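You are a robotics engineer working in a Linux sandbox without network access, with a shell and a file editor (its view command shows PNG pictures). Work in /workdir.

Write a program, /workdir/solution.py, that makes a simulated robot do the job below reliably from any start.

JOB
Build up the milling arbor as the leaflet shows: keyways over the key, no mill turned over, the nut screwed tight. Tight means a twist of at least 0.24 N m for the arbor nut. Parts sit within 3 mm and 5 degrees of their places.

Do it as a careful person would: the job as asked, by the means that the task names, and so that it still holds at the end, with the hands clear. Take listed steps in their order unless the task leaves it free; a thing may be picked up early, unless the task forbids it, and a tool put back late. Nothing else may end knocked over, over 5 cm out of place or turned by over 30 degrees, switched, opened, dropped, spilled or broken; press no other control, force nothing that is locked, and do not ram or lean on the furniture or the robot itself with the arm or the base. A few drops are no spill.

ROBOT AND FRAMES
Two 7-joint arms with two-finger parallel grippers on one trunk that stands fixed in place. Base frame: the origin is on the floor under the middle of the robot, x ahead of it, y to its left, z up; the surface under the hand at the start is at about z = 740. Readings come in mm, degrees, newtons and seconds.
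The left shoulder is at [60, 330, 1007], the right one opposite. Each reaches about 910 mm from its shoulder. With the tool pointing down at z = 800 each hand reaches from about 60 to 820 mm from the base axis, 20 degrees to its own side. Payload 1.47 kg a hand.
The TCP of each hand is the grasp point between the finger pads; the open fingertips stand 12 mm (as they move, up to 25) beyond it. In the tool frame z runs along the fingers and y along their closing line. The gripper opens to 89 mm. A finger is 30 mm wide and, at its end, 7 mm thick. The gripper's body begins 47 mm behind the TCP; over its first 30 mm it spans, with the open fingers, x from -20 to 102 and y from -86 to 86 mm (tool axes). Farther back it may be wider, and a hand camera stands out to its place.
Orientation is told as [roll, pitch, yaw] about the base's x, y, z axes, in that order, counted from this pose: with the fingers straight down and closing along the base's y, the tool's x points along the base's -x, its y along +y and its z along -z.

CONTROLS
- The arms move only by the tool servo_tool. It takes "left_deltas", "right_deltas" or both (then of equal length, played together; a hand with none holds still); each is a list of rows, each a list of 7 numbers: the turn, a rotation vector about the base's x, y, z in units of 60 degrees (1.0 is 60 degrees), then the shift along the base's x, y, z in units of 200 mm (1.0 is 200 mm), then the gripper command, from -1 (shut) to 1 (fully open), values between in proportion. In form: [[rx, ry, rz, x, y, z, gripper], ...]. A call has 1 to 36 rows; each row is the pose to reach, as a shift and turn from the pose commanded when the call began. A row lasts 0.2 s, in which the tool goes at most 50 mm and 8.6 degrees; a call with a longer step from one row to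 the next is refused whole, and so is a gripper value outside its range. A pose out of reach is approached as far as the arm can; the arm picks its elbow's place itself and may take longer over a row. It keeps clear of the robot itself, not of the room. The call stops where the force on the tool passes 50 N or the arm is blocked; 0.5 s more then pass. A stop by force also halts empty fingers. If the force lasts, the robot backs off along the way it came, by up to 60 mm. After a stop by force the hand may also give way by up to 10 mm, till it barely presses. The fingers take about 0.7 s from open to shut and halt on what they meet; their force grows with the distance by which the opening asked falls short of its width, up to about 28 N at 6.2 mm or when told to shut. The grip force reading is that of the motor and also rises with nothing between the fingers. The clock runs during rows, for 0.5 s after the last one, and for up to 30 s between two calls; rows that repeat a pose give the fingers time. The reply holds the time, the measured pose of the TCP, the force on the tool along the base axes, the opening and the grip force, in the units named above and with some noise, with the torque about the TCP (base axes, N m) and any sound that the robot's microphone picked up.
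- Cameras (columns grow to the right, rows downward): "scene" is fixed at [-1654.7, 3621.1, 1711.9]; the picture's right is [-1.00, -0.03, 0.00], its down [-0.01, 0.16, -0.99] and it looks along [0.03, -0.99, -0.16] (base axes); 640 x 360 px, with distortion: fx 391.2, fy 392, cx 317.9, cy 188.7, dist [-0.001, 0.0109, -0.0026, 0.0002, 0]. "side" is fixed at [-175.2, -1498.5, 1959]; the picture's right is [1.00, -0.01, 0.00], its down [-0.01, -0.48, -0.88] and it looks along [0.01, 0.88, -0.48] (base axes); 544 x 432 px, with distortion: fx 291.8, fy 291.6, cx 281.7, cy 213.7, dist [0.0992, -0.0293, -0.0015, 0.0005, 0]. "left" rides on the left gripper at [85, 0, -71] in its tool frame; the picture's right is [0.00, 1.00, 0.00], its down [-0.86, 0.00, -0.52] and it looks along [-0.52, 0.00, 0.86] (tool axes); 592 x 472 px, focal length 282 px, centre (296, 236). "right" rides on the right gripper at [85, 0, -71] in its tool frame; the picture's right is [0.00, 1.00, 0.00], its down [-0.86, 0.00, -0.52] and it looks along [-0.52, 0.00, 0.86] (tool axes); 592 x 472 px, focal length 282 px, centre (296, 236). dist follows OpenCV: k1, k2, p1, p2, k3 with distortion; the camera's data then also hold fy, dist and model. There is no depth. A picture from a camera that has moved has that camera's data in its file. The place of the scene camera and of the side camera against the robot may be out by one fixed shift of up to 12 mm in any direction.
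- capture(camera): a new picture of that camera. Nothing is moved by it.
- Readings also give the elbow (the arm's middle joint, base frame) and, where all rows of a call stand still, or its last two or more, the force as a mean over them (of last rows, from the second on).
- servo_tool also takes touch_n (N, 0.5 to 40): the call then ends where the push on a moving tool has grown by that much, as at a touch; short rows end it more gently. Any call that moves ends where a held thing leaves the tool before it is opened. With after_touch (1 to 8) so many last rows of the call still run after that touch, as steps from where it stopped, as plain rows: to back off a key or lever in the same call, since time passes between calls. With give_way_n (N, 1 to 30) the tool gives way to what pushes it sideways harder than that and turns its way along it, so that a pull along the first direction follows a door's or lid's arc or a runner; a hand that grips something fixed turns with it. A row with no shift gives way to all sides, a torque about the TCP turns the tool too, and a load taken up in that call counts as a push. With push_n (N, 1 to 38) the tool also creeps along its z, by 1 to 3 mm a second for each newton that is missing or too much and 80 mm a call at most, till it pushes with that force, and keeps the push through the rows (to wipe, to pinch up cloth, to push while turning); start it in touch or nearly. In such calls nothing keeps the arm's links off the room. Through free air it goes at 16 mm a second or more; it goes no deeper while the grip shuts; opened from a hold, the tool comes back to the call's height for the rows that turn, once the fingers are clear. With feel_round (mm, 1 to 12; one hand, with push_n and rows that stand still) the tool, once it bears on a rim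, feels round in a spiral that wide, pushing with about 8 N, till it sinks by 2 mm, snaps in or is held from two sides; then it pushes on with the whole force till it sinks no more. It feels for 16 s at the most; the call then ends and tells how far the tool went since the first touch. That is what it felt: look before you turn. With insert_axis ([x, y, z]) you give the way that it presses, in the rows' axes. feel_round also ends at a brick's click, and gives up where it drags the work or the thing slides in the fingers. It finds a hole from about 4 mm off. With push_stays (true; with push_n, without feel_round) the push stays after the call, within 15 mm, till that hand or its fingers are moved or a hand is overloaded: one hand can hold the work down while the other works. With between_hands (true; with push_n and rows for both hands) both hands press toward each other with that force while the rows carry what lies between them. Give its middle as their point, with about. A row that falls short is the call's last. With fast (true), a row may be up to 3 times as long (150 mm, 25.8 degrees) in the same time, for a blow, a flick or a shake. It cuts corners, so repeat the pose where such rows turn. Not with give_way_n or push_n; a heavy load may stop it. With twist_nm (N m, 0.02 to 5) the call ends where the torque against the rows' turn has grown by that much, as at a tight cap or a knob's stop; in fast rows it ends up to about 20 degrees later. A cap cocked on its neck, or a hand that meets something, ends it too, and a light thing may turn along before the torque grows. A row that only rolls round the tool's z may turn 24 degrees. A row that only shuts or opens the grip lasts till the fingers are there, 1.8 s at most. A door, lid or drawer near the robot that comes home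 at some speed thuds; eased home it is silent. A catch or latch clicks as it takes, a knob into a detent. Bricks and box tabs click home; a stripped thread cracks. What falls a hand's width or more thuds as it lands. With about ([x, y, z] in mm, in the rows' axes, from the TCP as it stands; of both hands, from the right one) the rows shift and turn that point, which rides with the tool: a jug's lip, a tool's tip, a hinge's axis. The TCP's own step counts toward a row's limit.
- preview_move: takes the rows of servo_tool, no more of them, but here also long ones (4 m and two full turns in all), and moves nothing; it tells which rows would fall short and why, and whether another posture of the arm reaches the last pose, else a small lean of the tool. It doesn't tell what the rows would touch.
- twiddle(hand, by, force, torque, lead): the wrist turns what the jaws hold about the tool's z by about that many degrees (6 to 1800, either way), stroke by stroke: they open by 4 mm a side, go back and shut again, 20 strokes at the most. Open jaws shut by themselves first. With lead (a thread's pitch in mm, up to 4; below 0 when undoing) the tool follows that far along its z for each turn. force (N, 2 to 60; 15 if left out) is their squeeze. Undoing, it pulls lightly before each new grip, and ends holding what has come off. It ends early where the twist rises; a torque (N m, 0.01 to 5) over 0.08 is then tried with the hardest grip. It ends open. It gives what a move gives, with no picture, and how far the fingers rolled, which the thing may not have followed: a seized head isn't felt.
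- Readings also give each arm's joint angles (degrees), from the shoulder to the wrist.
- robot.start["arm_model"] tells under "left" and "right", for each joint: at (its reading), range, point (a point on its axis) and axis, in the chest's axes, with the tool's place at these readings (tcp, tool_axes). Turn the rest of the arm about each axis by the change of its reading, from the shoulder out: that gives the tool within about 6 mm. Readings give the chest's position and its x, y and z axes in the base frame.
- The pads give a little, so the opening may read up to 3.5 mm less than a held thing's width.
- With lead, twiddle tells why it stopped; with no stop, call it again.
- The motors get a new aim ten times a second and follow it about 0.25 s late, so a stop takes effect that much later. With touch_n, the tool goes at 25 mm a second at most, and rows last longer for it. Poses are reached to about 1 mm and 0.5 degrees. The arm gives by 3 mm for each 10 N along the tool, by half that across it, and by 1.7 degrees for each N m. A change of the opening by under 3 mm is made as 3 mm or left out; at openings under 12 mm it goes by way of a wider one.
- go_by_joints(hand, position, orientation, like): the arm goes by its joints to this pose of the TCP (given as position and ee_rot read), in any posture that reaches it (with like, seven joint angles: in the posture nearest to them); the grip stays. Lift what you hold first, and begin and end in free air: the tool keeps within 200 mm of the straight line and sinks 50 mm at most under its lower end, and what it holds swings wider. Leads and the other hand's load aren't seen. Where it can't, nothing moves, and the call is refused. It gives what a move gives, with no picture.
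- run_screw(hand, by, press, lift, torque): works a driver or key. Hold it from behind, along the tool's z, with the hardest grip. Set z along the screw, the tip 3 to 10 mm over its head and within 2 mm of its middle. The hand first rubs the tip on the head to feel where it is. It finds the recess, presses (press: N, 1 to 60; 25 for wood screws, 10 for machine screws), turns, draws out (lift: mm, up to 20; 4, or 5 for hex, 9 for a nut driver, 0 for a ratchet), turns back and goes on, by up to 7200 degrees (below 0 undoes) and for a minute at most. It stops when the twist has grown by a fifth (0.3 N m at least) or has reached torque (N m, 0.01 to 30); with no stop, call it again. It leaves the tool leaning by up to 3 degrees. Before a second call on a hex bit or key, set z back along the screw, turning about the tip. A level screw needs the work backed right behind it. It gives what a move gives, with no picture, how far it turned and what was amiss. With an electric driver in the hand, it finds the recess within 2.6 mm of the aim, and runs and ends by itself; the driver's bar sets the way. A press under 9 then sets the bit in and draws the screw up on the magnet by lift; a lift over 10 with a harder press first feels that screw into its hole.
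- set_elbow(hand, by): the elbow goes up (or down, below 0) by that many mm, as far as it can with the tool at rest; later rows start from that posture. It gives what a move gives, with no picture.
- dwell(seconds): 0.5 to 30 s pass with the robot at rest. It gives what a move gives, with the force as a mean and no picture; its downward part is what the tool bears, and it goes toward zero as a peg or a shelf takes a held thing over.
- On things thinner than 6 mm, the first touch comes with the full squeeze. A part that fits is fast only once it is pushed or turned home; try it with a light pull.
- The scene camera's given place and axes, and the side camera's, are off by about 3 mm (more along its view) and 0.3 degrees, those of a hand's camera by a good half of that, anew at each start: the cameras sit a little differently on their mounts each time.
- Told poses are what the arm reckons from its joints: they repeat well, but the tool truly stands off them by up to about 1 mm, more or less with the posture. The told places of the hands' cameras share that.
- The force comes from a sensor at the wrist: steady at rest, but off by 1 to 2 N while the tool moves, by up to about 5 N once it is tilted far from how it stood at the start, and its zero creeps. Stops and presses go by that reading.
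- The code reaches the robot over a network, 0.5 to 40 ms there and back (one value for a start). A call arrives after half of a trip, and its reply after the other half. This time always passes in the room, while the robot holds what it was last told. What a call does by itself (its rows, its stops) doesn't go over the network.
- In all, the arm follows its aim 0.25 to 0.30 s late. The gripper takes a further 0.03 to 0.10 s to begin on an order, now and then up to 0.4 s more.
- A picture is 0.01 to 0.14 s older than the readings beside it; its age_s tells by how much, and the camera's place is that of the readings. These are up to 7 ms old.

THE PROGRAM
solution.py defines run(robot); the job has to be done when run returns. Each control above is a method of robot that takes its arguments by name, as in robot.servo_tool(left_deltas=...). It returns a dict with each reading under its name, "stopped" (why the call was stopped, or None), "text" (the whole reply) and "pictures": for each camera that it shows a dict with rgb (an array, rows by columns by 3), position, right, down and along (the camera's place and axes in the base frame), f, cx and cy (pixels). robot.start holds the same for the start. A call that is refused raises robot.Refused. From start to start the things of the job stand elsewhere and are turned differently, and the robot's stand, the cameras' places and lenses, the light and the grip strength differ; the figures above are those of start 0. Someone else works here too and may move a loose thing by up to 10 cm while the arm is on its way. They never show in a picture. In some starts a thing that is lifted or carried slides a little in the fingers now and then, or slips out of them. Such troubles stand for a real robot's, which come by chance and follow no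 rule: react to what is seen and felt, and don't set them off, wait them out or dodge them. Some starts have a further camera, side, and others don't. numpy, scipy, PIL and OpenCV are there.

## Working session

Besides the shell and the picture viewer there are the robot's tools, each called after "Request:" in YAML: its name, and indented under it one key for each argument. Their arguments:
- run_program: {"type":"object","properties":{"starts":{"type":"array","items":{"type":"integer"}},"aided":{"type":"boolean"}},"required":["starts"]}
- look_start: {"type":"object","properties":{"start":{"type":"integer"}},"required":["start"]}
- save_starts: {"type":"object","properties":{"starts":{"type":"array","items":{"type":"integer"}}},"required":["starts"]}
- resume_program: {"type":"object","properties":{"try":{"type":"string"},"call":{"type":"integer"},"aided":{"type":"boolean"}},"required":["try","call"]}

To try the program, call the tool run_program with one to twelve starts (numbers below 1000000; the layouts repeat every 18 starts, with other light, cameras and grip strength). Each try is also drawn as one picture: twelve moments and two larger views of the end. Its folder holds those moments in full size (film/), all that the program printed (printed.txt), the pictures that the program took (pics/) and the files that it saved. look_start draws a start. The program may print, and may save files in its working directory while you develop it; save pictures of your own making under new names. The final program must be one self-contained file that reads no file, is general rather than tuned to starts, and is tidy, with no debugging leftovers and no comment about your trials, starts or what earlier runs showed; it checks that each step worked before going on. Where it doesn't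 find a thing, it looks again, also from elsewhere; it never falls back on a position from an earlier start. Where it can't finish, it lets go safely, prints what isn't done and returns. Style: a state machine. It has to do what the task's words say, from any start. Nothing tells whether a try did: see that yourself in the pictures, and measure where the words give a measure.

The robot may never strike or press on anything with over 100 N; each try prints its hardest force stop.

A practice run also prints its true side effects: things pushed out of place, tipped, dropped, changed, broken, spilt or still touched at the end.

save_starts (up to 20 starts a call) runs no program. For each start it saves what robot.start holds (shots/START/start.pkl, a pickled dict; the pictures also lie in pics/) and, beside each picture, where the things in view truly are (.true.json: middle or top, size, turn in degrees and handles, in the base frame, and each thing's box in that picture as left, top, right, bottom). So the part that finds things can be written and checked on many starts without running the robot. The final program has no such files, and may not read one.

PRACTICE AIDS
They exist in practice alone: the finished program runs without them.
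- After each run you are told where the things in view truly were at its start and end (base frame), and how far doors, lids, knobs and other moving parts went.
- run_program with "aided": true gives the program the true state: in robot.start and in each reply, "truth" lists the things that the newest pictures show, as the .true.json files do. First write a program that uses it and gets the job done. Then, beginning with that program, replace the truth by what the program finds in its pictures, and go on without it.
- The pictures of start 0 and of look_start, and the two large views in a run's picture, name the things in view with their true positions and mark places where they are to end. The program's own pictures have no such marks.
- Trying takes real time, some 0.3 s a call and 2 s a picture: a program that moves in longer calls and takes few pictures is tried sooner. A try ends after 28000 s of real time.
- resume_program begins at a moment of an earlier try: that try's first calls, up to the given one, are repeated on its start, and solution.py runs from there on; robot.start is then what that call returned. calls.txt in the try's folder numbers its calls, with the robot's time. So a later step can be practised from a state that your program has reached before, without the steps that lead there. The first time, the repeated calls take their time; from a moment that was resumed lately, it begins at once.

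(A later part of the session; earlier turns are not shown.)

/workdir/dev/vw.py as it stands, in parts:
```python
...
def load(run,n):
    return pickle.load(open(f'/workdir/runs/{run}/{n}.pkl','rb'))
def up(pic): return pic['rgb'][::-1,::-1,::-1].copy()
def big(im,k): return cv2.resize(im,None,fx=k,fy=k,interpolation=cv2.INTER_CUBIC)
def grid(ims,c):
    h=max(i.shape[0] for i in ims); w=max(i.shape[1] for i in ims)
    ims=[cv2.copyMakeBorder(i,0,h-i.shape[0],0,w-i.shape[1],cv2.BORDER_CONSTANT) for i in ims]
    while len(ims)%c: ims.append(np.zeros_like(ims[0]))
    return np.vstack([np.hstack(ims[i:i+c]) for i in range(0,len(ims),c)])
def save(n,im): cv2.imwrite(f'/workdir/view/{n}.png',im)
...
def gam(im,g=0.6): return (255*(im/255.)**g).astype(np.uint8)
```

View /workdir/view/a.png

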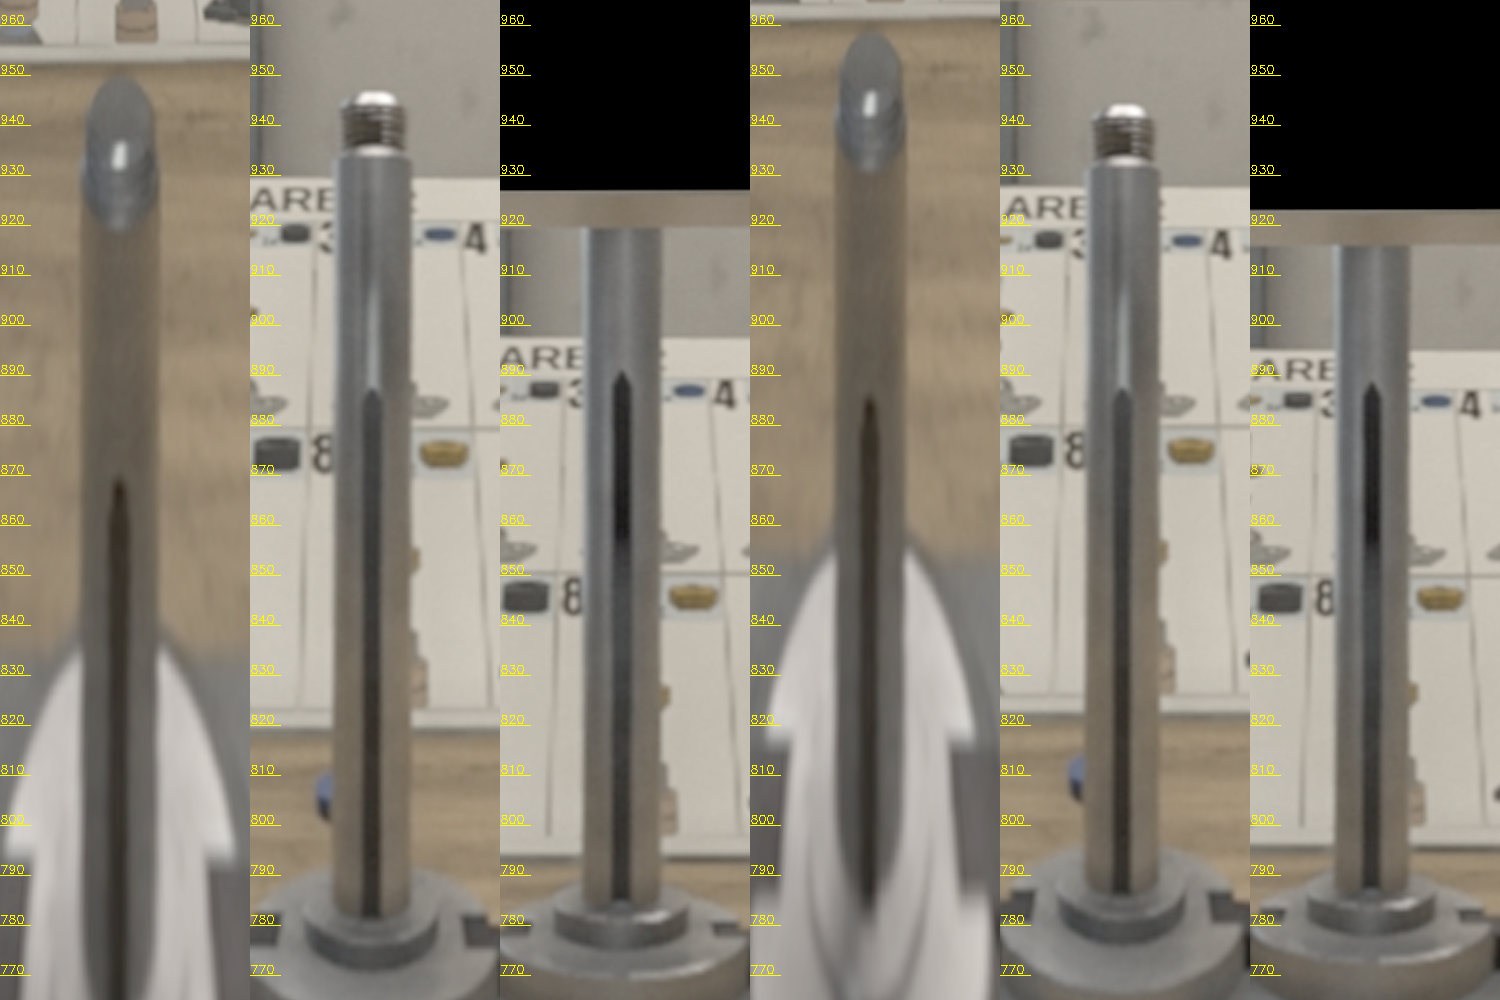

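```bash
cd /workdir/dev; cat > truths.py <<'EOF'
import json,glob,pickle,numpy as np
def truth(s):
    th={}
    for f in glob.glob(f'/workdir/shots/{s}/pics/*.true.json'):
        for x in json.load(open(f))['things']: th[(x['name'],tuple(x['centre']))]=x
    return list(th.values())
def start(s): return pickle.load(open(f'/workdir/shots/{s}/start.pkl','rb'))
EOF
python3 -c "
from truths import *
from vw import *
import cv2
# plate pixel (upright montage coords) from the montages
px={0:(342,238),1:(958-592,221),2:(1552-1184,229),3:(379,705-472),4:(1023-592,710-472),5:(1567-1184,684-472),6:(312,231),7:(944-592,189),8:(1529-1184,240),9:(347,701-472),10:(931-592,699-472),11:(1501-1184,697-472),12:(329,215),13:(945-592,241),14:(1563-1184,224),15:(378,705-472),16:(917-592,683-472),17:(1608-1184,676-472)}
for s in range(18):
    p=start(s)['pictures']['left']; u,v=px[s]; u=592-u; v=472-v
    d=p['along']+p['right']*(u-296)/p['f']+p['down']*(v-236)/p['f']; A=p['position']+d*(750-p['position'][2])/d[2]
    T=truth(s); P=np.array([t['centre'][:2] for t in T if t['name']!='leaflet'])
    dl=np.hypot(*(P-[60,330]).T); dr=np.hypot(*(P-[60,-330]).T)
    D=np.hypot(*(P[:,None]-P[None]).T)+np.eye(len(P))*999
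    print(s,len(P),'arbor',A[:2].round(),'L/R',np.hypot(*(A[:2]-[60,330])).round(),np.hypot(*(A[:2]-[60,-330])).round(),'far',np.sort(np.minimum(dl,dr))[-3:].round(),'near arbor',np.sort(np.hypot(*(P-A[:2]).T))[:2].round(),'gap',D.min().round(),'box',(P-A[:2]).min(0).round(),(P-A[:2]).max(0).round(),set(t['foot_top_z'][0] for t in T),[ (t['centre'],t['size'],t['yaw']) for t in T if t['name']=='leaflet'])
"
```

```text
0 12 arbor [590.   0.] L/R 624.0 624.0 far [690. 711. 737.] near arbor [ 98. 125.] gap 61.0 box [-154. -421.] [181. 322.] {740.0} []
1 12 arbor [587. 152.] L/R 556.0 714.0 far [675. 703. 714.] near arbor [ 86. 119.] gap 77.0 box [-171. -156.] [158. 338.] {740.0} []
2 12 arbor [590.  -1.] L/R 625.0 624.0 far [685. 708. 724.] near arbor [129. 137.] gap 79.0 box [-204. -410.] [190. 353.] {740.0} []
3 12 arbor [585. -53.] L/R 650.0 594.0 far [698. 702. 712.] near arbor [123. 145.] gap 69.0 box [-154. -355.] [183. 356.] {740.0} []
4 11 arbor [ 588. -244.] L/R 780.0 535.0 far [666. 706. 712.] near arbor [ 94. 145.] gap 67.0 box [-133. -299.] [170. 409.] {740.0} []
5 12 arbor [636.   0.] L/R 664.0 664.0 far [691. 718. 736.] near arbor [118. 128.] gap 70.0 box [-147. -213.] [121. 417.] {740.0} []
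6 12 arbor [587. 149.] L/R 557.0 712.0 far [645. 654. 665.] near arbor [107. 109.] gap 72.0 box [-208. -281.] [114. 398.] {740.0} []
7 12 arbor [635. 103.] L/R 618.0 719.0 far [736. 739. 760.] near arbor [130. 143.] gap 63.0 box [-134. -321.] [153. 336.] {740.0} []
8 12 arbor [589.  51.] L/R 598.0 652.0 far [659. 698. 733.] near arbor [106. 107.] gap 77.0 box [ -89. -306.] [140. 333.] {740.0} []
9 12 arbor [584.  48.] L/R 595.0 646.0 far [614. 658. 712.] near arbor [103. 106.] gap 72.0 box [-148. -345.] [163. 346.] {740.0} []
10 12 arbor [591. 101.] L/R 578.0 684.0 far [622. 660. 733.] near arbor [ 91. 110.] gap 75.0 box [-145. -372.] [179. 382.] {740.0} []
11 12 arbor [637. 102.] L/R 621.0 721.0 far [640. 704. 756.] near arbor [ 90. 105.] gap 73.0 box [-232. -406.] [129. 358.] {740.0} []
12 12 arbor [640. 100.] L/R 624.0 722.0 far [649. 661. 725.] near arbor [ 91. 127.] gap 61.0 box [-162. -343.] [ 73. 315.] {740.0} []
13 12 arbor [591. 156.] L/R 559.0 720.0 far [611. 647. 648.] near arbor [90. 97.] gap 76.0 box [-174. -323.] [ 95. 352.] {740.0} []
14 12 arbor [588. -50.] L/R 651.0 598.0 far [686. 690. 699.] near arbor [100. 108.] gap 65.0 box [-212. -381.] [142. 331.] {740.0} []
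15 12 arbor [585.  -2.] L/R 621.0 619.0 far [675. 702. 719.] near arbor [ 91. 120.] gap 62.0 box [-228. -349.] [143. 369.] {740.0} []
16 12 arbor [586. 151.] L/R 556.0 713.0 far [653. 697. 717.] near arbor [ 92. 101.] gap 83.0 box [-129. -391.] [166. 268.] {740.0} []
17 12 arbor [637. -99.] L/R 719.0 622.0 far [704. 707. 783.] near arbor [ 90. 120.] gap 55.0 box [-152. -258.] [153. 400.] {740.0} []
```

```bash
cd /workdir; cat > dev/lib1.py <<'EOF'
import numpy as np, cv2, pickle
from scipy.spatial.transform import Rotation as Rot
R0 = np.diag([-1.0, 1.0, -1.0])
def rot(rpy): return Rot.from_euler('xyz', rpy, degrees=True).as_matrix() @ R0
def wrap(a): return (a+180)%360-180
def tipz(w):
    return 12+np.sqrt(55**2-(35.465-(88.9-w)/2)**2)-42.04
class H:
    def __init__(s, b, name):
        s.b=b; s.name=name; s.g=1.0
        s.yaw=b.last[name+'_ee_rot'][2]; s.lean=b.last[name+'_ee_rot'][1]
    def get(s,k): return s.b.last[s.name+'_'+k]
    @property
    def p(s): return np.array(s.get('position'),float)
    @property
    def R(s): return rot(s.get('ee_rot'))
    def sync(s):
        e=s.get('ee_rot'); s.yaw+=wrap(e[2]-s.yaw); s.lean=e[1]
    def send(s,rows,**kw):
        s.b.last=s.b.r.servo_tool(**{s.name+'_deltas':[[float(v) for v in r] for r in rows]},**kw); s.sync()
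    def go(s,p=None,yaw=None,lean=None,w=None,step=40,ang=7.5,hold=1,tag='',**kw):
        p=s.p if p is None else np.array(p,float)
        yaw=s.yaw if yaw is None else yaw; lean=s.lean if lean is None else lean
        if w is not None: s.g=float(np.clip(w/44.45-1,-1,1))
        for _ in range(4):
            p0,Rc=s.p,s.R
            n=max(1,int(np.ceil(max(np.linalg.norm(p-p0)/step,np.hypot(yaw-s.yaw,lean-s.lean)/ang))))
            m=min(n,36-hold)
            if abs(yaw-s.yaw)*m/n>170: m=int(170*n/abs(yaw-s.yaw))
            rows=[]
            for k in range(1,m+1):
                t=k/n
                R=rot([0,s.lean+t*(lean-s.lean),s.yaw+t*(yaw-s.yaw)])
                rows.append(list(Rot.from_matrix(R@Rc.T).as_rotvec(degrees=True)/60)+list((p-p0)*t/200)+[s.g])
            s.send(rows+[rows[-1]]*(hold if m==n else 0),**kw)
            if m==n or s.b.last['stopped']: break
        s.show(tag,p)
    def rel(s,d,dyaw=0,n=1,hold=2,tag='',**kw):
        rows=[[0,0,dyaw*k/n/60]+list(np.array(d)*k/n/200)+[s.g] for k in range(1,n+1)]
        s.send(rows+[rows[-1]]*hold,**kw); s.show(tag)
    def grip(s,w,tag='grip'):
        s.g=float(np.clip(w/44.45-1,-1,1)); s.send([[0]*6+[s.g]]*3); s.show(tag)
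    def show(s,tag='',p=None):
        L=s.b.last
        extra=[l for l in L['text'].split('\n') if not l.startswith(('left','right','chest','time','truth'))]
        print(f"{L['time_s']:.1f}",s.name[0],tag,'' if p is None else np.round(p,1),s.get('position'),s.get('ee_rot'),'F',s.get('force'),'T',s.get('wrist_torque'),'w',s.get('gripper_width'),s.get('finger_force'),'q4,7',s.get('joint angles')[3::3],L['stopped'] or '',extra or '')
    def snap(s,name):
        r=s.b.r.capture(camera=s.name); pic=r['pictures'][s.name]
        pickle.dump({'pic':pic,'hand':s.name,'truth':r.get('truth'),'read':{k:v for k,v in s.b.last.items() if k!='pictures'}},open(name+'.pkl','wb'))
        return r
class B:
    def __init__(s,robot):
        s.r=robot; s.last=robot.start; s.L=H(s,'left'); s.Rt=H(s,'right')
EOF
cat dev/lib1.py > solution.py; cat >> solution.py <<'EOF'
def put(h,name,xy,d,ht,key,y1,A,seat):
    y2=y1+wrap(180-key)
    h.go([*xy,1000],y1,0,w=d+20)
    z=740+1.5+tipz(d)
    h.go([*xy,z+35],y1,0); h.snap(name+'_pre')
    h.go([*xy,z],y1,0,step=15,touch_n=5,tag='down'); h.snap(name+'_low')
    h.grip(0); 
    off=h.p[2]-740
    h.go([*xy,z+40],y1,0,step=15); h.snap(name+'_held')
    h.go([*xy,1000],y1,0)
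    h.go([*A,947+off+8],y2,0,hold=2); h.snap(name+'_over')
    h.go([*A,947+off+2],y2,0,hold=2,tag='fine'); h.snap(name+'_over2')
    for zb in [940,934,928,920,905,890,884,880,876,872,868]:
        h.rel([0,0,zb+off-h.p[2]],n=3,touch_n=8,tag=f'bottom {zb}')
        if h.b.last['stopped']: break
    h.snap(name+'_in')
    h.grip(d+16,'open')
    h.go([*A,1000],y2,0); r=h.snap(name+'_after')
    print([ (t['name'],t['centre'],t['yaw'],t['tilt']) for t in r['truth']['things'] if np.hypot(t['centre'][0]-A[0],t['centre'][1]-A[1])<20] if isinstance(r['truth'],dict) else [ (t['name'],t['centre'],t['yaw'],t['tilt']) for t in r['truth'] if np.hypot(t['centre'][0]-A[0],t['centre'][1]-A[1])<20])
def run(robot):
    b=B(robot); L,R=b.L,b.Rt
    A=np.array([591,0.])
    R.go([335,-350,1100],0,0)
    for y in [0,90,180,270]:
        L.go([*A,985],y,0,hold=2); L.snap(f'cal{y}')
    put(L,'long1',[507,94],27,16,-115-90,90,A,786)
    L.go([400,350,1050],90,0)
    put(R,'side1',[718,-254],52,10,-160-90,-90,A,802)
    R.go([400,-350,1050],-90,0)
    put(L,'short1',[436,153],27,9,65-90,240,A,812)
EOF
```

```text
(no output)
```

Request:
run_program:
  starts: [0]
  aided: true

```text
start 0: the program ran to its end; ended at 112 s after 82 calls; force stops 0; side effects: none; picture: runs/003_start0/film.png
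truly, at the start (base frame, mm): long collar middle [701.0, 177.0, 748.0], turned 25.0 degrees; side mill middle [718.0, -254.0, 745.0], turned -160.0 degrees; short collar middle [436.0, 153.0, 744.0], turned 65.0 degrees; slab mill middle [446.0, -62.0, 750.0], turned 153.0 degrees; short collar middle [498.0, 34.0, 744.0], turned -45.0 degrees; side mill middle [731.0, -168.0, 745.0], turned 152.0 degrees; long collar middle [507.0, 94.0, 748.0], turned -115.0 degrees; angle mill middle [652.0, -143.0, 745.0], turned -175.0 degrees; short collar middle [723.0, 7.0, 744.0], turned -46.0 degrees; running bush middle [645.0, -421.0, 751.0], turned -14.0 degrees; long collar middle [771.0, 322.0, 748.0], turned -4.0 degrees; arbor nut middle [602.0, 192.0, 747.0], turned -124.0 degrees
truly, at the end (base frame, mm): side mill middle [590.0, 0.0, 807.0], turned -87.0 degrees; short collar middle [590.0, 0.0, 816.0], turned -90.0 degrees; slab mill middle [446.0, -62.0, 750.0], turned 153.0 degrees; short collar middle [498.0, 34.0, 744.0], turned -45.0 degrees; side mill middle [731.0, -168.0, 745.0], turned 152.0 degrees; angle mill middle [652.0, -143.0, 745.0], turned -175.0 degrees; short collar middle [723.0, 7.0, 744.0], turned -46.0 degrees; running bush middle [645.0, -421.0, 751.0], turned -14.0 degrees; arbor nut middle [602.0, 192.0, 747.0], turned -124.0 degrees; leaflet middle [881.0, -7.0, 873.0], turned -89.0 degrees
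0.] [400.1, -349.8, 1049.3] [-0.2, -0.1, -90.1] F [0.1, 0.4, 0.2] T [-0.04, 0.0, 0.0] w 68.0 0.1 q4,7 [127.3, -66.2]  
89.0 l  [ 436.  153. 1000.] [435.4, 152.9, 1000.2] [-0.1, 0.0, -119.9] F [-0.4, 0.4, 0.5] T [-0.08, -0.06, -0.01] w 46.8 0.0 q4,7 [123.6, 86.5]  
90.8 l  [436.  153.  801.3] [435.5, 153.2, 801.0] [0.0, 0.0, -119.9] F [-0.2, 0.1, 0.2] T [-0.02, -0.03, -0.01] w 46.8 0.0 q4,7 [140.0, 84.6]  
92.9 l down [436.  153.  766.3] [436.4, 153.2, 766.2] [0.0, 0.0, -119.9] F [-0.1, 0.1, 0.3] T [-0.03, -0.01, -0.01] w 46.8 0.0 q4,7 [140.4, 83.8]  
94.5 l grip  [436.3, 153.3, 766.2] [0.0, 0.0, -119.9] F [-0.1, 0.1, 0.4] T [-0.02, -0.01, 0.0] w 26.8 27.9 q4,7 [140.4, 83.8]  
95.9 l  [436.  153.  806.3] [435.8, 152.4, 806.4] [0.1, 0.0, -120.4] F [-0.2, 0.0, -0.4] T [0.0, -0.02, -0.01] w 26.8 28.3 q4,7 [139.8, 84.3]  
97.6 l  [ 436.  153. 1000.] [436.6, 153.0, 1001.0] [-0.1, 0.2, -119.8] F [-0.1, 0.1, 0.2] T [-0.02, -0.02, -0.01] w 26.8 27.8 q4,7 [123.4, 86.8]  
102.8 l  [591.    0.  981.2] [590.9, 0.5, 979.8] [-0.1, -0.1, 85.0] F [0.1, 0.0, -0.2] T [0.0, 0.02, -0.01] w 26.8 27.7 q4,7 [72.0, -62.4]  
104.0 l fine [591.    0.  975.2] [591.0, -0.5, 975.6] [-0.1, -0.1, 85.0] F [-0.1, 0.3, -0.1] T [-0.04, -0.01, 0.0] w 26.8 27.6 q4,7 [72.4, -62.3]  
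105.5 l bottom 940  [590.6, -0.3, 966.3] [-0.1, -0.1, 85.0] F [-0.2, 0.2, -0.3] T [-0.04, -0.02, -0.01] w 26.8 27.8 q4,7 [73.8, -62.2]  
107.1 l bottom 934  [591.4, -0.6, 959.9] [-0.1, -0.1, 85.0] F [0.2, 0.1, 0.1] T [-0.03, 0.03, 0.0] w 26.8 27.5 q4,7 [74.6, -62.2]  
108.7 l bottom 928  [590.9, -0.5, 958.2] [-0.1, 0.0, 85.0] F [-2.1, 1.5, 5.9] T [0.02, 0.11, 0.0] w 26.8 28.3 q4,7 [74.9, -62.2]  
109.8 l bottom 920  [590.3, -0.8, 957.2] [0.1, -0.1, 85.0] F [-1.2, 0.7, 0.2] T [-0.02, 0.1, 0.0] w 26.8 27.5 q4,7 [74.9, -62.2] stopped in row 3 (left hand): the force on the tool changed by as much as was asked; the commanded pose now lies on the row's line, as far along as the tool got ["stopped in row 3 (left hand): the force on the tool changed by as much as was asked; the commanded pose now lies on the row's line, as far along as the tool got"]
111.2 l open  [590.8, 0.3, 957.5] [0.0, -0.1, 85.0] F [-0.1, 0.1, 0.3] T [-0.01, -0.01, -0.01] w 42.8 0.1 q4,7 [74.9, -62.2]  ['heard: thud']
112.4 l  [ 591.    0. 1000.] [590.8, -1.1, 999.7] [0.0, -0.1, 85.0] F [-0.2, -0.1, 0.0] T [0.0, -0.02, -0.01] w 42.8 0.0 q4,7 [67.9, -62.2]  
[('side mill', [590.0, 0.0, 807.0], -87.0, 0), ('short collar', [590.0, 0.0, 816.0], -90.0, 0)]
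```

```bash
cd /workdir; cat $(ls -d runs/* | tail -1)/printed.txt | cut -c1-260
```

```text
1.8 r  [ 335. -350. 1100.] [335.1, -349.8, 1099.6] [0.1, 0.0, 0.1] F [0.1, 0.4, 0.3] T [-0.06, 0.02, 0.0] w 88.8 0.0 q4,7 [126.4, -148.3]  
4.4 l  [591.   0. 985.] [590.7, -0.1, 985.3] [0.0, -0.1, 0.0] F [-0.2, 0.1, 0.5] T [0.0, -0.03, 0.0] w 88.8 0.1 q4,7 [70.9, -149.7]  
7.9 l  [591.   0. 985.] [591.7, -0.3, 985.0] [0.1, 0.0, 90.0] F [-0.2, -0.1, 0.0] T [0.02, -0.04, 0.0] w 88.8 0.0 q4,7 [70.2, -64.0]  
11.3 l  [591.   0. 985.] [590.8, -0.1, 985.1] [0.1, 0.1, 179.9] F [0.0, -0.1, 0.2] T [0.02, 0.0, 0.0] w 88.8 0.0 q4,7 [70.4, 20.7]  
14.9 l  [591.   0. 985.] [590.3, 0.4, 984.6] [-0.1, 0.0, -90.0] F [0.0, -0.1, 0.0] T [0.02, 0.0, 0.0] w 88.8 0.0 q4,7 [69.7, 106.0]  
21.0 l  [ 507.   94. 1000.] [507.8, 94.3, 999.9] [-0.1, -0.2, 90.1] F [-0.3, -0.1, 0.3] T [0.02, -0.04, 0.0] w 46.8 0.0 q4,7 [104.5, -64.4]  
22.8 l  [507.   94.  801.3] [506.3, 94.1, 801.0] [0.2, 0.1, 90.1] F [-0.2, -0.2, 0.4] T [0.04, -0.03, 0.0] w 46.8 0.0 q4,7 [119.6, -73.4]  
24.9 l down [507.   94.  766.3] [506.7, 93.9, 766.8] [-0.2, 0.0, 90.1] F [-0.5, 0.1, 0.3] T [-0.02, -0.07, 0.0] w 46.8 0.1 q4,7 [120.0, -76.1]  
26.5 l grip  [506.8, 93.8, 766.8] [-0.3, 0.0, 90.0] F [-0.4, 0.1, 0.3] T [-0.03, -0.09, 0.0] w 26.8 28.3 q4,7 [120.0, -76.1]  
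27.9 l  [507.   94.  806.3] [507.9, 94.3, 805.9] [0.3, 0.0, 90.0] F [-0.4, 0.3, -0.7] T [-0.04, -0.06, -0.01] w 26.8 27.9 q4,7 [119.0, -73.6]  
29.6 l  [ 507.   94. 1000.] [506.6, 93.8, 1001.0] [-0.1, -0.1, 90.1] F [-0.2, 0.0, -0.7] T [0.0, -0.03, 0.0] w 26.8 28.2 q4,7 [104.6, -64.5]  
31.4 l  [591.    0.  981.8] [591.1, -0.6, 981.4] [0.2, 0.0, 114.8] F [0.0, -0.1, 0.0] T [0.01, 0.0, 0.0] w 26.8 27.9 q4,7 [70.7, -42.9]  
32.6 l fine [591.    0.  975.8] [591.0, 0.8, 975.6] [-0.3, 0.2, 114.8] F [-0.4, 0.0, -0.2] T [0.0, -0.06, 0.0] w 26.8 28.3 q4,7 [72.7, -43.0]  
34.1 l bottom 940  [591.0, 0.9, 966.5] [-0.3, 0.2, 114.8] F [-0.3, 0.1, -0.2] T [-0.03, -0.04, 0.0] w 26.8 27.9 q4,7 [74.1, -43.1]  
35.7 l bottom 934  [591.0, 0.6, 960.6] [-0.3, 0.2, 114.8] F [-0.2, 0.4, -0.4] T [-0.08, -0.02, 0.0] w 26.8 27.7 q4,7 [74.8, -43.2]  
37.3 l bottom 928  [590.5, -0.2, 955.0] [-0.2, 0.2, 114.7] F [-1.7, -1.3, -1.3] T [-0.06, -0.01, 0.0] w 26.8 28.0 q4,7 [75.5, -43.2]  
38.8 l bottom 920  [590.4, -0.2, 948.0] [-0.2, 0.3, 114.7] F [-3.3, -1.7, 0.8] T [-0.01, -0.01, 0.0] w 26.8 27.6 q4,7 [76.5, -43.4]  
40.5 l bottom 905  [590.3, -0.2, 931.7] [-0.3, 0.3, 114.7] F [-1.1, -2.5, 0.6] T [-0.01, -0.01, 0.01] w 26.8 28.1 q4,7 [78.7, -43.5]  
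42.0 l bottom 890  [590.2, -0.2, 916.4] [-0.2, 0.2, 114.7] F [-3.0, -1.9, 0.3] T [-0.04, -0.04, 0.0] w 26.8 27.5 q4,7 [79.8, -44.7]  
43.6 l bottom 884  [590.4, -0.2, 911.3] [-0.2, 0.3, 114.7] F [-3.1, -2.1, 0.7] T [0.0, -0.01, 0.0] w 26.8 27.6 q4,7 [80.4, -44.8]  
45.1 l bottom 880  [590.2, -0.1, 906.6] [-0.2, 0.3, 114.7] F [-2.7, -2.2, 0.8] T [-0.01, -0.01, 0.0] w 26.8 28.1 q4,7 [80.9, -44.9]  
46.7 l bottom 876  [590.4, -0.3, 902.7] [-0.2, 0.3, 114.7] F [-2.9, -2.0, 1.0] T [0.0, 0.03, 0.0] w 26.8 27.4 q4,7 [81.2, -45.0]  
48.3 l bottom 872  [590.4, -0.4, 898.7] [-0.2, 0.3, 114.7] F [-3.3, -1.7, 0.9] T [-0.03, 0.03, 0.0] w 26.8 27.7 q4,7 [81.6, -45.1]  
49.8 l bottom 868  [590.3, -0.4, 897.7] [-0.3, 0.3, 114.7] F [-1.9, -2.2, 3.1] T [0.1, -0.09, 0.01] w 26.8 28.2 q4,7 [81.8, -45.0]  
51.6 l open  [590.2, -0.3, 897.7] [-0.3, 0.3, 114.8] F [-0.3, 0.0, 0.4] T [0.01, -0.04, 0.0] w 42.8 0.1 q4,7 [81.7, -44.9]  
53.0 l  [ 591.    0. 1000.] [591.5, 0.3, 997.3] [0.2, -0.1, 115.3] F [-0.3, 0.3, 0.1] T [-0.04, -0.04, -0.01] w 42.8 0.0 q4,7 [67.7, -42.2]  
[('long collar', [590.0, 0.0, 794.0], -90.0, 0)]
55.9 l  [ 400.  350. 1050.] [400.3, 350.9, 1049.0] [-0.4, 0.0, 89.8] F [-0.1, -0.4, 0.1] T [0.07, -0.02, -0.01] w 42.8 0.1 q4,7 [128.3, -70.9]  
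59.5 r  [ 718. -254. 1000.] [718.5, -254.3, 1000.0] [0.0, 0.0, -90.2] F [-0.1, 0.2, 0.4] T [-0.04, -0.02, 0.0] w 72.0 0.1 q4,7 [45.9, -96.9]  
61.5 r  [ 718.  -254.   798.8] [717.0, -254.9, 798.8] [0.1, 0.0, -89.8] F [0.0, 0.2, -0.2] T [-0.04, 0.0, 0.0] w 72.0 0.0 q4,7 [71.2, -105.5]  
63.7 r down [ 718.  -254.   763.8] [718.2, -253.2, 763.9] [0.0, 0.0, -90.2] F [0.1, 0.3, 0.1] T [-0.04, 0.01, 0.01] w 72.0 0.1 q4,7 [71.0, -105.2]  
65.3 r grip  [718.2, -253.2, 764.1] [0.0, 0.0, -90.2] F [0.6, 0.5, 0.2] T [-0.09, 0.04, 0.02] w 52.0 28.0 q4,7 [71.1, -105.3]  
66.6 r  [ 718.  -254.   803.8] [718.1, -254.8, 803.5] [-0.1, 0.0, -89.8] F [0.1, 0.3, -1.3] T [-0.05, 0.01, 0.0] w 52.0 27.7 q4,7 [70.6, -104.7]  
68.4 r  [ 718. -254. 1000.] [717.6, -253.1, 1000.4] [0.1, -0.1, -90.3] F [0.5, 0.2, -1.2] T [-0.03, 0.06, 0.0] w 52.0 27.7 q4,7 [46.3, -96.7]  
71.3 r  [591.    0.  979.1] [591.4, 0.5, 978.6] [-0.1, 0.1, -19.9] F [-0.1, -0.1, -1.2] T [0.01, -0.02, 0.0] w 52.0 27.4 q4,7 [70.2, -142.6]  
72.5 r fine [591.    0.  973.1] [590.8, -1.1, 973.0] [-0.1, 0.1, -20.0] F [0.2, 0.1, -1.2] T [0.0, 0.02, 0.0] w 52.0 27.6 q4,7 [71.6, -142.7]  
74.1 r bottom 940  [590.6, 0.1, 964.3] [-0.1, 0.2, -19.9] F [-0.7, 2.1, -1.7] T [-0.04, 0.01, 0.0] w 52.0 28.3 q4,7 [72.7, -142.9]  
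75.7 r bottom 934  [590.6, 0.1, 958.2] [-0.1, 0.2, -20.0] F [-0.6, 2.6, -1.0] T [0.03, 0.0, -0.01] w 52.0 27.9 q4,7 [73.6, -143.0]  
77.2 r bottom 928  [590.8, 0.5, 956.7] [0.2, 0.1, -19.9] F [-2.5, 1.6, 4.9] T [0.04, 0.1, 0.01] w 52.0 28.4 q4,7 [74.0, -143.1]  
78.5 r bottom 920  [590.1, 0.8, 949.4] [0.2, 0.1, -19.9] F [0.1, 1.9, -1.5] T [0.05, -0.15, -0.01] w 52.0 27.9 q4,7 [75.2, -143.1] stopped in row 4 (right hand): the force on the tool changed by as much as was asked; the commanded pose now lies on the row's li
79.9 r open  [590.5, 1.0, 950.0] [0.2, 0.1, -19.9] F [-0.1, 0.5, 0.3] T [-0.07, -0.02, -0.01] w 68.0 0.1 q4,7 [74.9, -143.0]  ['heard: thud']
81.1 r  [ 591.    0. 1000.] [591.0, -0.1, 1000.4] [0.2, 0.1, -19.9] F [0.1, 0.3, 0.2] T [-0.04, 0.0, 0.0] w 68.0 0.1 q4,7 [67.5, -141.5]  
[('side mill', [590.0, 0.0, 807.0], -87.0, 0), ('long collar', [590.0, 0.0, 794.0], -91.0, 0)]
84.0 r  [ 400. -350. 1050.] [400.1, -349.8, 1049.3] [-0.2, -0.1, -90.1] F [0.1, 0.4, 0.2] T [-0.04, 0.0, 0.0] w 68.0 0.1 q4,7 [127.3, -66.2]  
89.0 l  [ 436.  153. 1000.] [435.4, 152.9, 1000.2] [-0.1, 0.0, -119.9] F [-0.4, 0.4, 0.5] T [-0.08, -0.06, -0.01] w 46.8 0.0 q4,7 [123.6, 86.5]  
90.8 l  [436.  153.  801.3] [435.5, 153.2, 801.0] [0.0, 0.0, -119.9] F [-0.2, 0.1, 0.2] T [-0.02, -0.03, -0.01] w 46.8 0.0 q4,7 [140.0, 84.6]  
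92.9 l down [436.  153.  766.3] [436.4, 153.2, 766.2] [0.0, 0.0, -119.9] F [-0.1, 0.1, 0.3] T [-0.03, -0.01, -0.01] w 46.8 0.0 q4,7 [140.4, 83.8]  
94.5 l grip  [436.3, 153.3, 766.2] [0.0, 0.0, -119.9] F [-0.1, 0.1, 0.4] T [-0.02, -0.01, 0.0] w 26.8 27.9 q4,7 [140.4, 83.8]  
95.9 l  [436.  153.  806.3] [435.8, 152.4, 806.4] [0.1, 0.0, -120.4] F [-0.2, 0.0, -0.4] T [0.0, -0.02, -0.01] w 26.8 28.3 q4,7 [139.8, 84.3]  
97.6 l  [ 436.  153. 1000.] [436.6, 153.0, 1001.0] [-0.1, 0.2, -119.8] F [-0.1, 0.1, 0.2] T [-0.02, -0.02, -0.01] w 26.8 27.8 q4,7 [123.4, 86.8]  
102.8 l  [591.    0.  981.2] [590.9, 0.5, 979.8] [-0.1, -0.1, 85.0] F [0.1, 0.0, -0.2] T [0.0, 0.02, -0.01] w 26.8 27.7 q4,7 [72.0, -62.4]  
104.0 l fine [591.    0.  975.2] [591.0, -0.5, 975.6] [-0.1, -0.1, 85.0] F [-0.1, 0.3, -0.1] T [-0.04, -0.01, 0.0] w 26.8 27.6 q4,7 [72.4, -62.3]  
105.5 l bottom 940  [590.6, -0.3, 966.3] [-0.1, -0.1, 85.0] F [-0.2, 0.2, -0.3] T [-0.04, -0.02, -0.01] w 26.8 27.8 q4,7 [73.8, -62.2]  
107.1 l bottom 934  [591.4, -0.6, 959.9] [-0.1, -0.1, 85.0] F [0.2, 0.1, 0.1] T [-0.03, 0.03, 0.0] w 26.8 27.5 q4,7 [74.6, -62.2]  
108.7 l bottom 928  [590.9, -0.5, 958.2] [-0.1, 0.0, 85.0] F [-2.1, 1.5, 5.9] T [0.02, 0.11, 0.0] w 26.8 28.3 q4,7 [74.9, -62.2]  
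109.8 l bottom 920  [590.3, -0.8, 957.2] [0.1, -0.1, 85.0] F [-1.2, 0.7, 0.2] T [-0.02, 0.1, 0.0] w 26.8 27.5 q4,7 [74.9, -62.2] stopped in row 3 (left hand): the force on the tool changed by as much as was asked; the commanded pose now lies on the row's line,
111.2 l open  [590.8, 0.3, 957.5] [0.0, -0.1, 85.0] F [-0.1, 0.1, 0.3] T [-0.01, -0.01, -0.01] w 42.8 0.1 q4,7 [74.9, -62.2]  ['heard: thud']
112.4 l  [ 591.    0. 1000.] [590.8, -1.1, 999.7] [0.0, -0.1, 85.0] F [-0.2, -0.1, 0.0] T [0.0, -0.02, -0.01] w 42.8 0.0 q4,7 [67.9, -62.2]  
[('side mill', [590.0, 0.0, 807.0], -87.0, 0), ('short collar', [590.0, 0.0, 816.0], -90.0, 0)]
```

```bash
cd /workdir/dev; python3 -c "
from vw import *
r='003_start0'
ims=[]
for n in ['long1','side1','short1']:
    for k in ['pre','held','over','over2','in','after']:
        ims.append(big(gam(up(load(r,n+'_'+k)['pic'])[90:290,196:396],0.7),1.45))
save('a',grid(ims,6))
"
```

```text
(no output)
```

View /workdir/view/a.png

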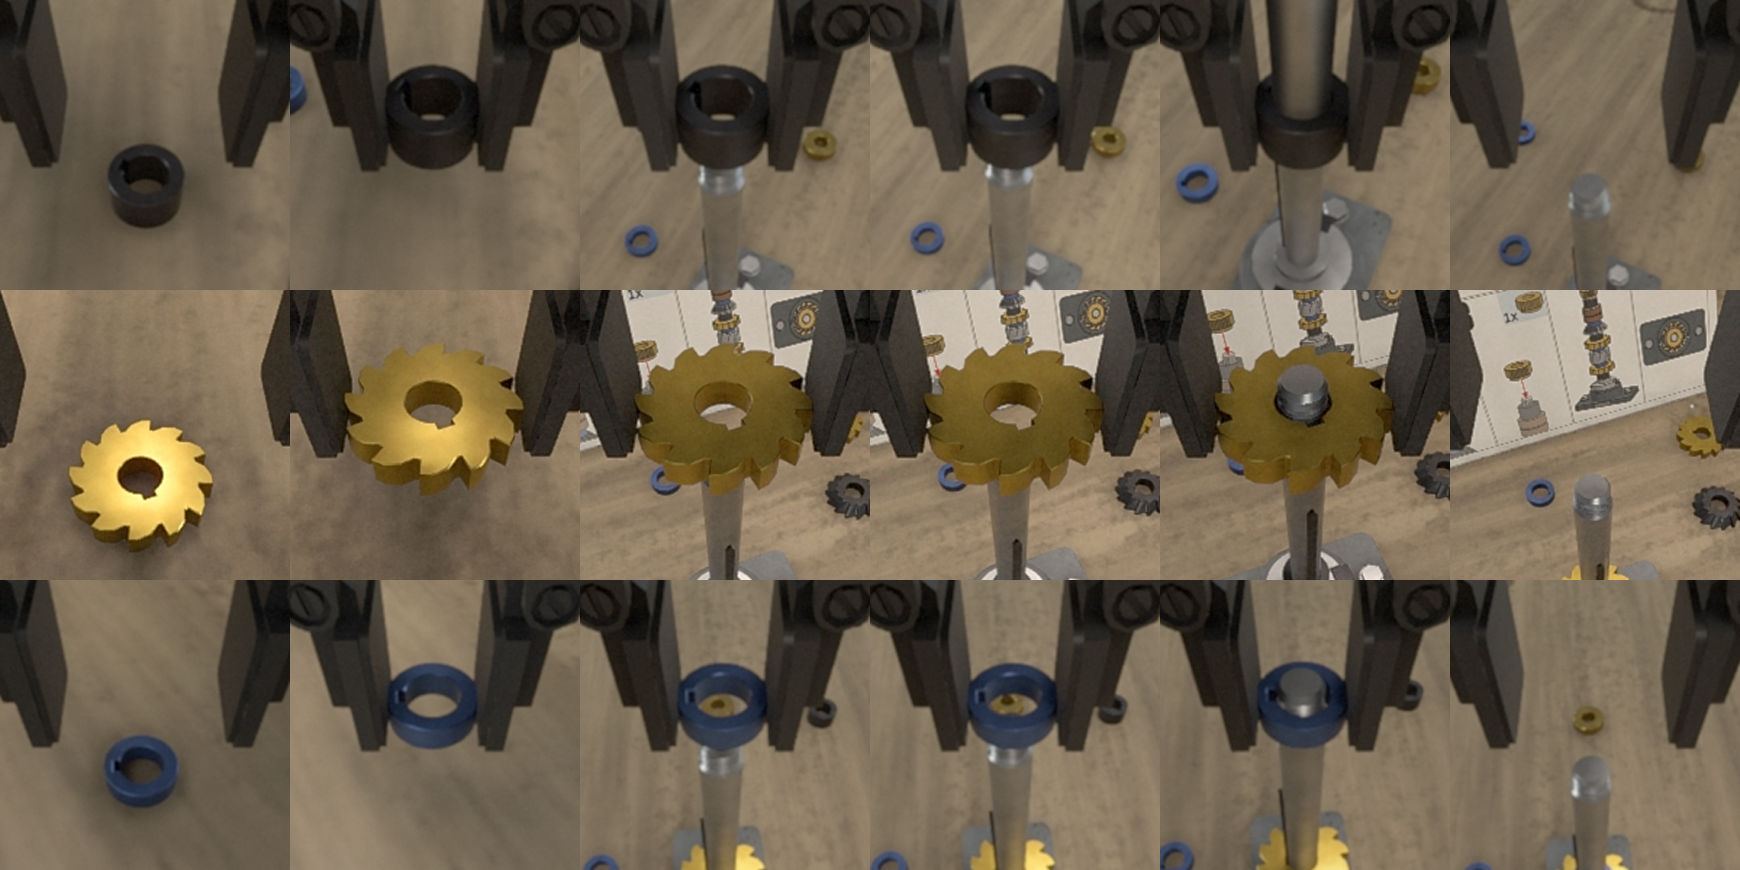

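```bash
cd /workdir; sed -i "s/,L\['stopped'\] or '',extra or '')/,[e[:70] if e.startswith('stopped in row') else e for e in extra] or '')/" dev/lib1.py; sed -i "s/^        print(f\"{L/        if tag: print(f\"{L/" dev/lib1.py; cat dev/lib1.py > solution.py; cat >> solution.py <<'EOF'
def near(r,A):
    t=r['truth']; t=t['things'] if isinstance(t,dict) else t
    return [(x['name'],x['centre'],x['yaw'],x['tilt']) for x in t if np.hypot(x['centre'][0]-A[0],x['centre'][1]-A[1])<20]
def pick(h,name,xy,d,y1,lean=0):
    h.go([*xy,1000],y1,0 if lean==0 else lean,w=d+20) if lean==0 else h.go([xy[0]-60,xy[1],1000],y1,lean,w=d+20)
    t=tipz(d); z=740+1.5+t
    if lean: 
        z=740+1.2+t*np.cos(np.radians(lean))+15*abs(np.sin(np.radians(lean))); xy=np.array(xy)+(rot([0,lean,y1])[:,2]*-t*.8)[:2]
    h.go([*xy,z+35],y1,lean); h.snap(name+'_pre')
    h.go([*xy,z],y1,lean,step=15,touch_n=5)
    h.grip(0,name); off=h.p[2]-740
    h.go([*xy,z+40],y1,lean,step=15); h.snap(name+'_held')
    return off
def put(h,name,xy,d,ht,key,y1,A,seat,err=(0,0),dk=0):
    y2=y1+wrap(180-key+dk)
    lo=0 if h.name=='left' else -350
    y2=lo+(y2-lo)%360
    off=pick(h,name,xy,d,y1)
    h.go([*xy,1000],y1,0)
    h.go([*(A+err),947+off+8],y2,0,hold=2)
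    h.go([*(A+err),947+off+2],y2,0,hold=2,tag=f'err {err} dk {dk}'); h.snap(name+'_over')
    goal=max(seat+off-1.0,899.5)
    for k in range(6):
        dz=goal-h.p[2]
        h.rel([0,0,dz],n=max(2,int(-dz/3)),touch_n=6,tag='in')
        print('     bottom',round(h.p[2]-off,1))
        if h.p[2]<goal+2: break
        F=np.array(h.get('force'))[:2]
        h.rel([*(F/3),0],tag='  yield')
    h.grip(d+16,'')
    h.go([*A,1000],y2,0); r=h.snap(name+'_after')
    print(near(r,A))
    return y2
def run(robot):
    b=B(robot); L,R=b.L,b.Rt
    A=np.array([590,0.])
    pl=lambda: L.go([400,350,1050],None,0); pr=lambda: R.go([400,-350,1050],None,0)
    pr()
    put(L,'long1',[507,94],27,16,-115-90,90,A,786,(2,0)); pl()
    put(R,'side1',[718,-254],52,10,-160-90,-90,A,802,(0,0),7); pr()
    put(L,'short1',[436,153],27,9,65-90,240,A,812,(0,3)); pl()
    put(R,'slab',[446,-62],42,20,153-90,-90,A,821,(0,0),-14); pr()
    put(L,'short2',[498,34],27,9,-45-90,20,A,841,(-3,-3)); pl()
    put(R,'side2',[731,-168],52,10,152-90,-30,A,850,(0,0),0); pr()
    put(L,'long2',[701,177],27,16,25-90,20,A,860,(0,0),25); pl()
    put(R,'angle',[652,-143],48,11,-175-90,-20,A,876); pr()
    off=pick(L,'far',[723,7],27,-20,-8)
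    L.go([700,7,1000],-20,-8); L.go([480,200,1000],0,-8); L.go([480,200,800],0,-8); L.go([480,200,740+off],0,-8,step=10,touch_n=3,tag='set'); L.grip(47); L.go([480,200,900],0,0); r=L.snap('staged')
    t=near(r,[480,200])[0]; print(t)
    put(L,'short3',t[1][:2],27,9,t[2]-90,90,A,887); pl()
    put(R,'bush',[645,-421],36,22,-14-90,-90,A,896); pr()
    put(L,'long3',[771,322],27,16,-4-90,30,A,918)
    off=pick(L,'nut',[602,192],32,150)
    L.go([602,192,1000],150,0); L.go([*A,947+off+8],150,0,hold=2); L.go([*A,947+off+2],150,0,hold=2,tag='over'); L.snap('nut_over')
    L.rel([0,0,-14],n=10,touch_n=4,tag='nut'); print('bottom',L.p[2]-off)
    r=L.snap('nut_on'); print(near(r,A))
EOF
```

```text
(no output)
```

Request:
run_program:
  starts: [0]
  aided: true

```text
start 0: the program crashed; ended at 368 s after 231 calls; force stops 0; side effects: ga short on the floor; picture: runs/004_start0/film.png
truly, at the start (base frame, mm): long collar middle [701.0, 177.0, 748.0], turned 25.0 degrees; side mill middle [718.0, -254.0, 745.0], turned -160.0 degrees; short collar middle [436.0, 153.0, 744.0], turned 65.0 degrees; slab mill middle [446.0, -62.0, 750.0], turned 153.0 degrees; short collar middle [498.0, 34.0, 744.0], turned -45.0 degrees; side mill middle [731.0, -168.0, 745.0], turned 152.0 degrees; long collar middle [507.0, 94.0, 748.0], turned -115.0 degrees; angle mill middle [652.0, -143.0, 745.0], turned -175.0 degrees; short collar middle [723.0, 7.0, 744.0], turned -46.0 degrees; running bush middle [645.0, -421.0, 751.0], turned -14.0 degrees; long collar middle [771.0, 322.0, 748.0], turned -4.0 degrees; arbor nut middle [602.0, 192.0, 747.0], turned -124.0 degrees
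truly, at the end (base frame, mm): 
] 
325.9 r in  [590.6, 0.1, 969.0] [0.1, -0.2, 65.4] F [-0.5, 0.1, 0.8] T [-0.04, -0.06, 0.0] w 0.0 22.9 q4,7 [69.5, 175.0] ['stopped in row 3 (right hand): the force on the tool changed by as muc']
     bottom 940.9
327.1 r   yield  [590.6, 0.2, 969.1] [0.1, -0.2, 65.4] F [-0.4, 0.1, 0.4] T [-0.03, -0.06, 0.0] w 0.0 22.6 q4,7 [69.6, 175.0] 
328.2 r in  [590.5, 0.1, 969.1] [0.1, -0.2, 65.4] F [-0.5, 0.0, 0.9] T [-0.04, -0.06, 0.0] w 0.0 23.0 q4,7 [69.5, 175.0] ['stopped in row 3 (right hand): the force on the tool changed by as muc']
     bottom 941.0
329.4 r   yield  [590.6, 0.2, 969.1] [0.1, -0.2, 65.4] F [-0.5, 0.1, 0.5] T [-0.03, -0.07, 0.0] w 0.0 22.4 q4,7 [69.6, 175.0] 
330.5 r in  [590.2, 0.1, 969.1] [0.1, -0.2, 65.4] F [-0.5, 0.2, 0.8] T [-0.04, -0.06, 0.0] w 0.0 23.0 q4,7 [69.7, 175.0] ['stopped in row 3 (right hand): the force on the tool changed by as muc']
     bottom 941.0
331.7 r   yield  [590.3, 0.1, 969.1] [0.1, -0.2, 65.4] F [-0.6, 0.1, 0.6] T [-0.02, -0.08, 0.0] w 0.0 22.5 q4,7 [69.7, 175.0] 
332.8 r in  [590.2, -0.0, 969.1] [0.1, -0.2, 65.4] F [-0.4, 0.0, 0.8] T [-0.01, -0.05, 0.0] w 0.0 22.7 q4,7 [69.7, 174.9] ['stopped in row 3 (right hand): the force on the tool changed by as muc']
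     bottom 941.0
334.0 r   yield  [590.2, 0.1, 969.1] [0.1, -0.2, 65.4] F [-0.5, 0.0, 0.5] T [-0.01, -0.06, 0.0] w 0.0 22.3 q4,7 [69.8, 175.0] 
335.1 r in  [590.1, -0.0, 969.1] [0.1, -0.2, 65.4] F [-0.4, 0.1, 0.5] T [-0.02, -0.06, 0.0] w 0.0 23.0 q4,7 [69.8, 174.9] ['stopped in row 3 (right hand): the force on the tool changed by as muc']
     bottom 941.0
336.3 r   yield  [590.2, -0.0, 969.1] [0.1, -0.2, 65.4] F [-0.4, 0.1, 0.5] T [-0.02, -0.04, 0.0] w 0.0 22.5 q4,7 [69.8, 174.9] 
[]
356.8 l far  [706.3, 10.6, 841.2] [-0.2, -8.4, -19.5] F [0.2, 0.1, 0.1] T [0.0, 0.05, 0.01] w 0.0 22.9 q4,7 [56.2, -148.0] 
365.2 l set [480.  200.  841.2] [480.2, 199.9, 840.9] [-0.2, -7.6, 0.0] F [0.1, -0.1, 0.3] T [0.02, 0.03, 0.01] w 0.0 22.8 q4,7 [133.2, -110.2] 
366.8 l grip  [480.2, 199.9, 840.9] [-0.2, -7.6, 0.0] F [0.2, 0.0, 0.2] T [0.01, 0.05, 0.01] w 46.8 0.0 q4,7 [133.2, -110.2] 
Traceback (most recent call last):
  File "solution.py", line 102, in run
    t=near(r,[480,200])[0]; print(t)
      ~~~~~~~~~~~~~~~~~^^^
IndexError: list index out of range
```

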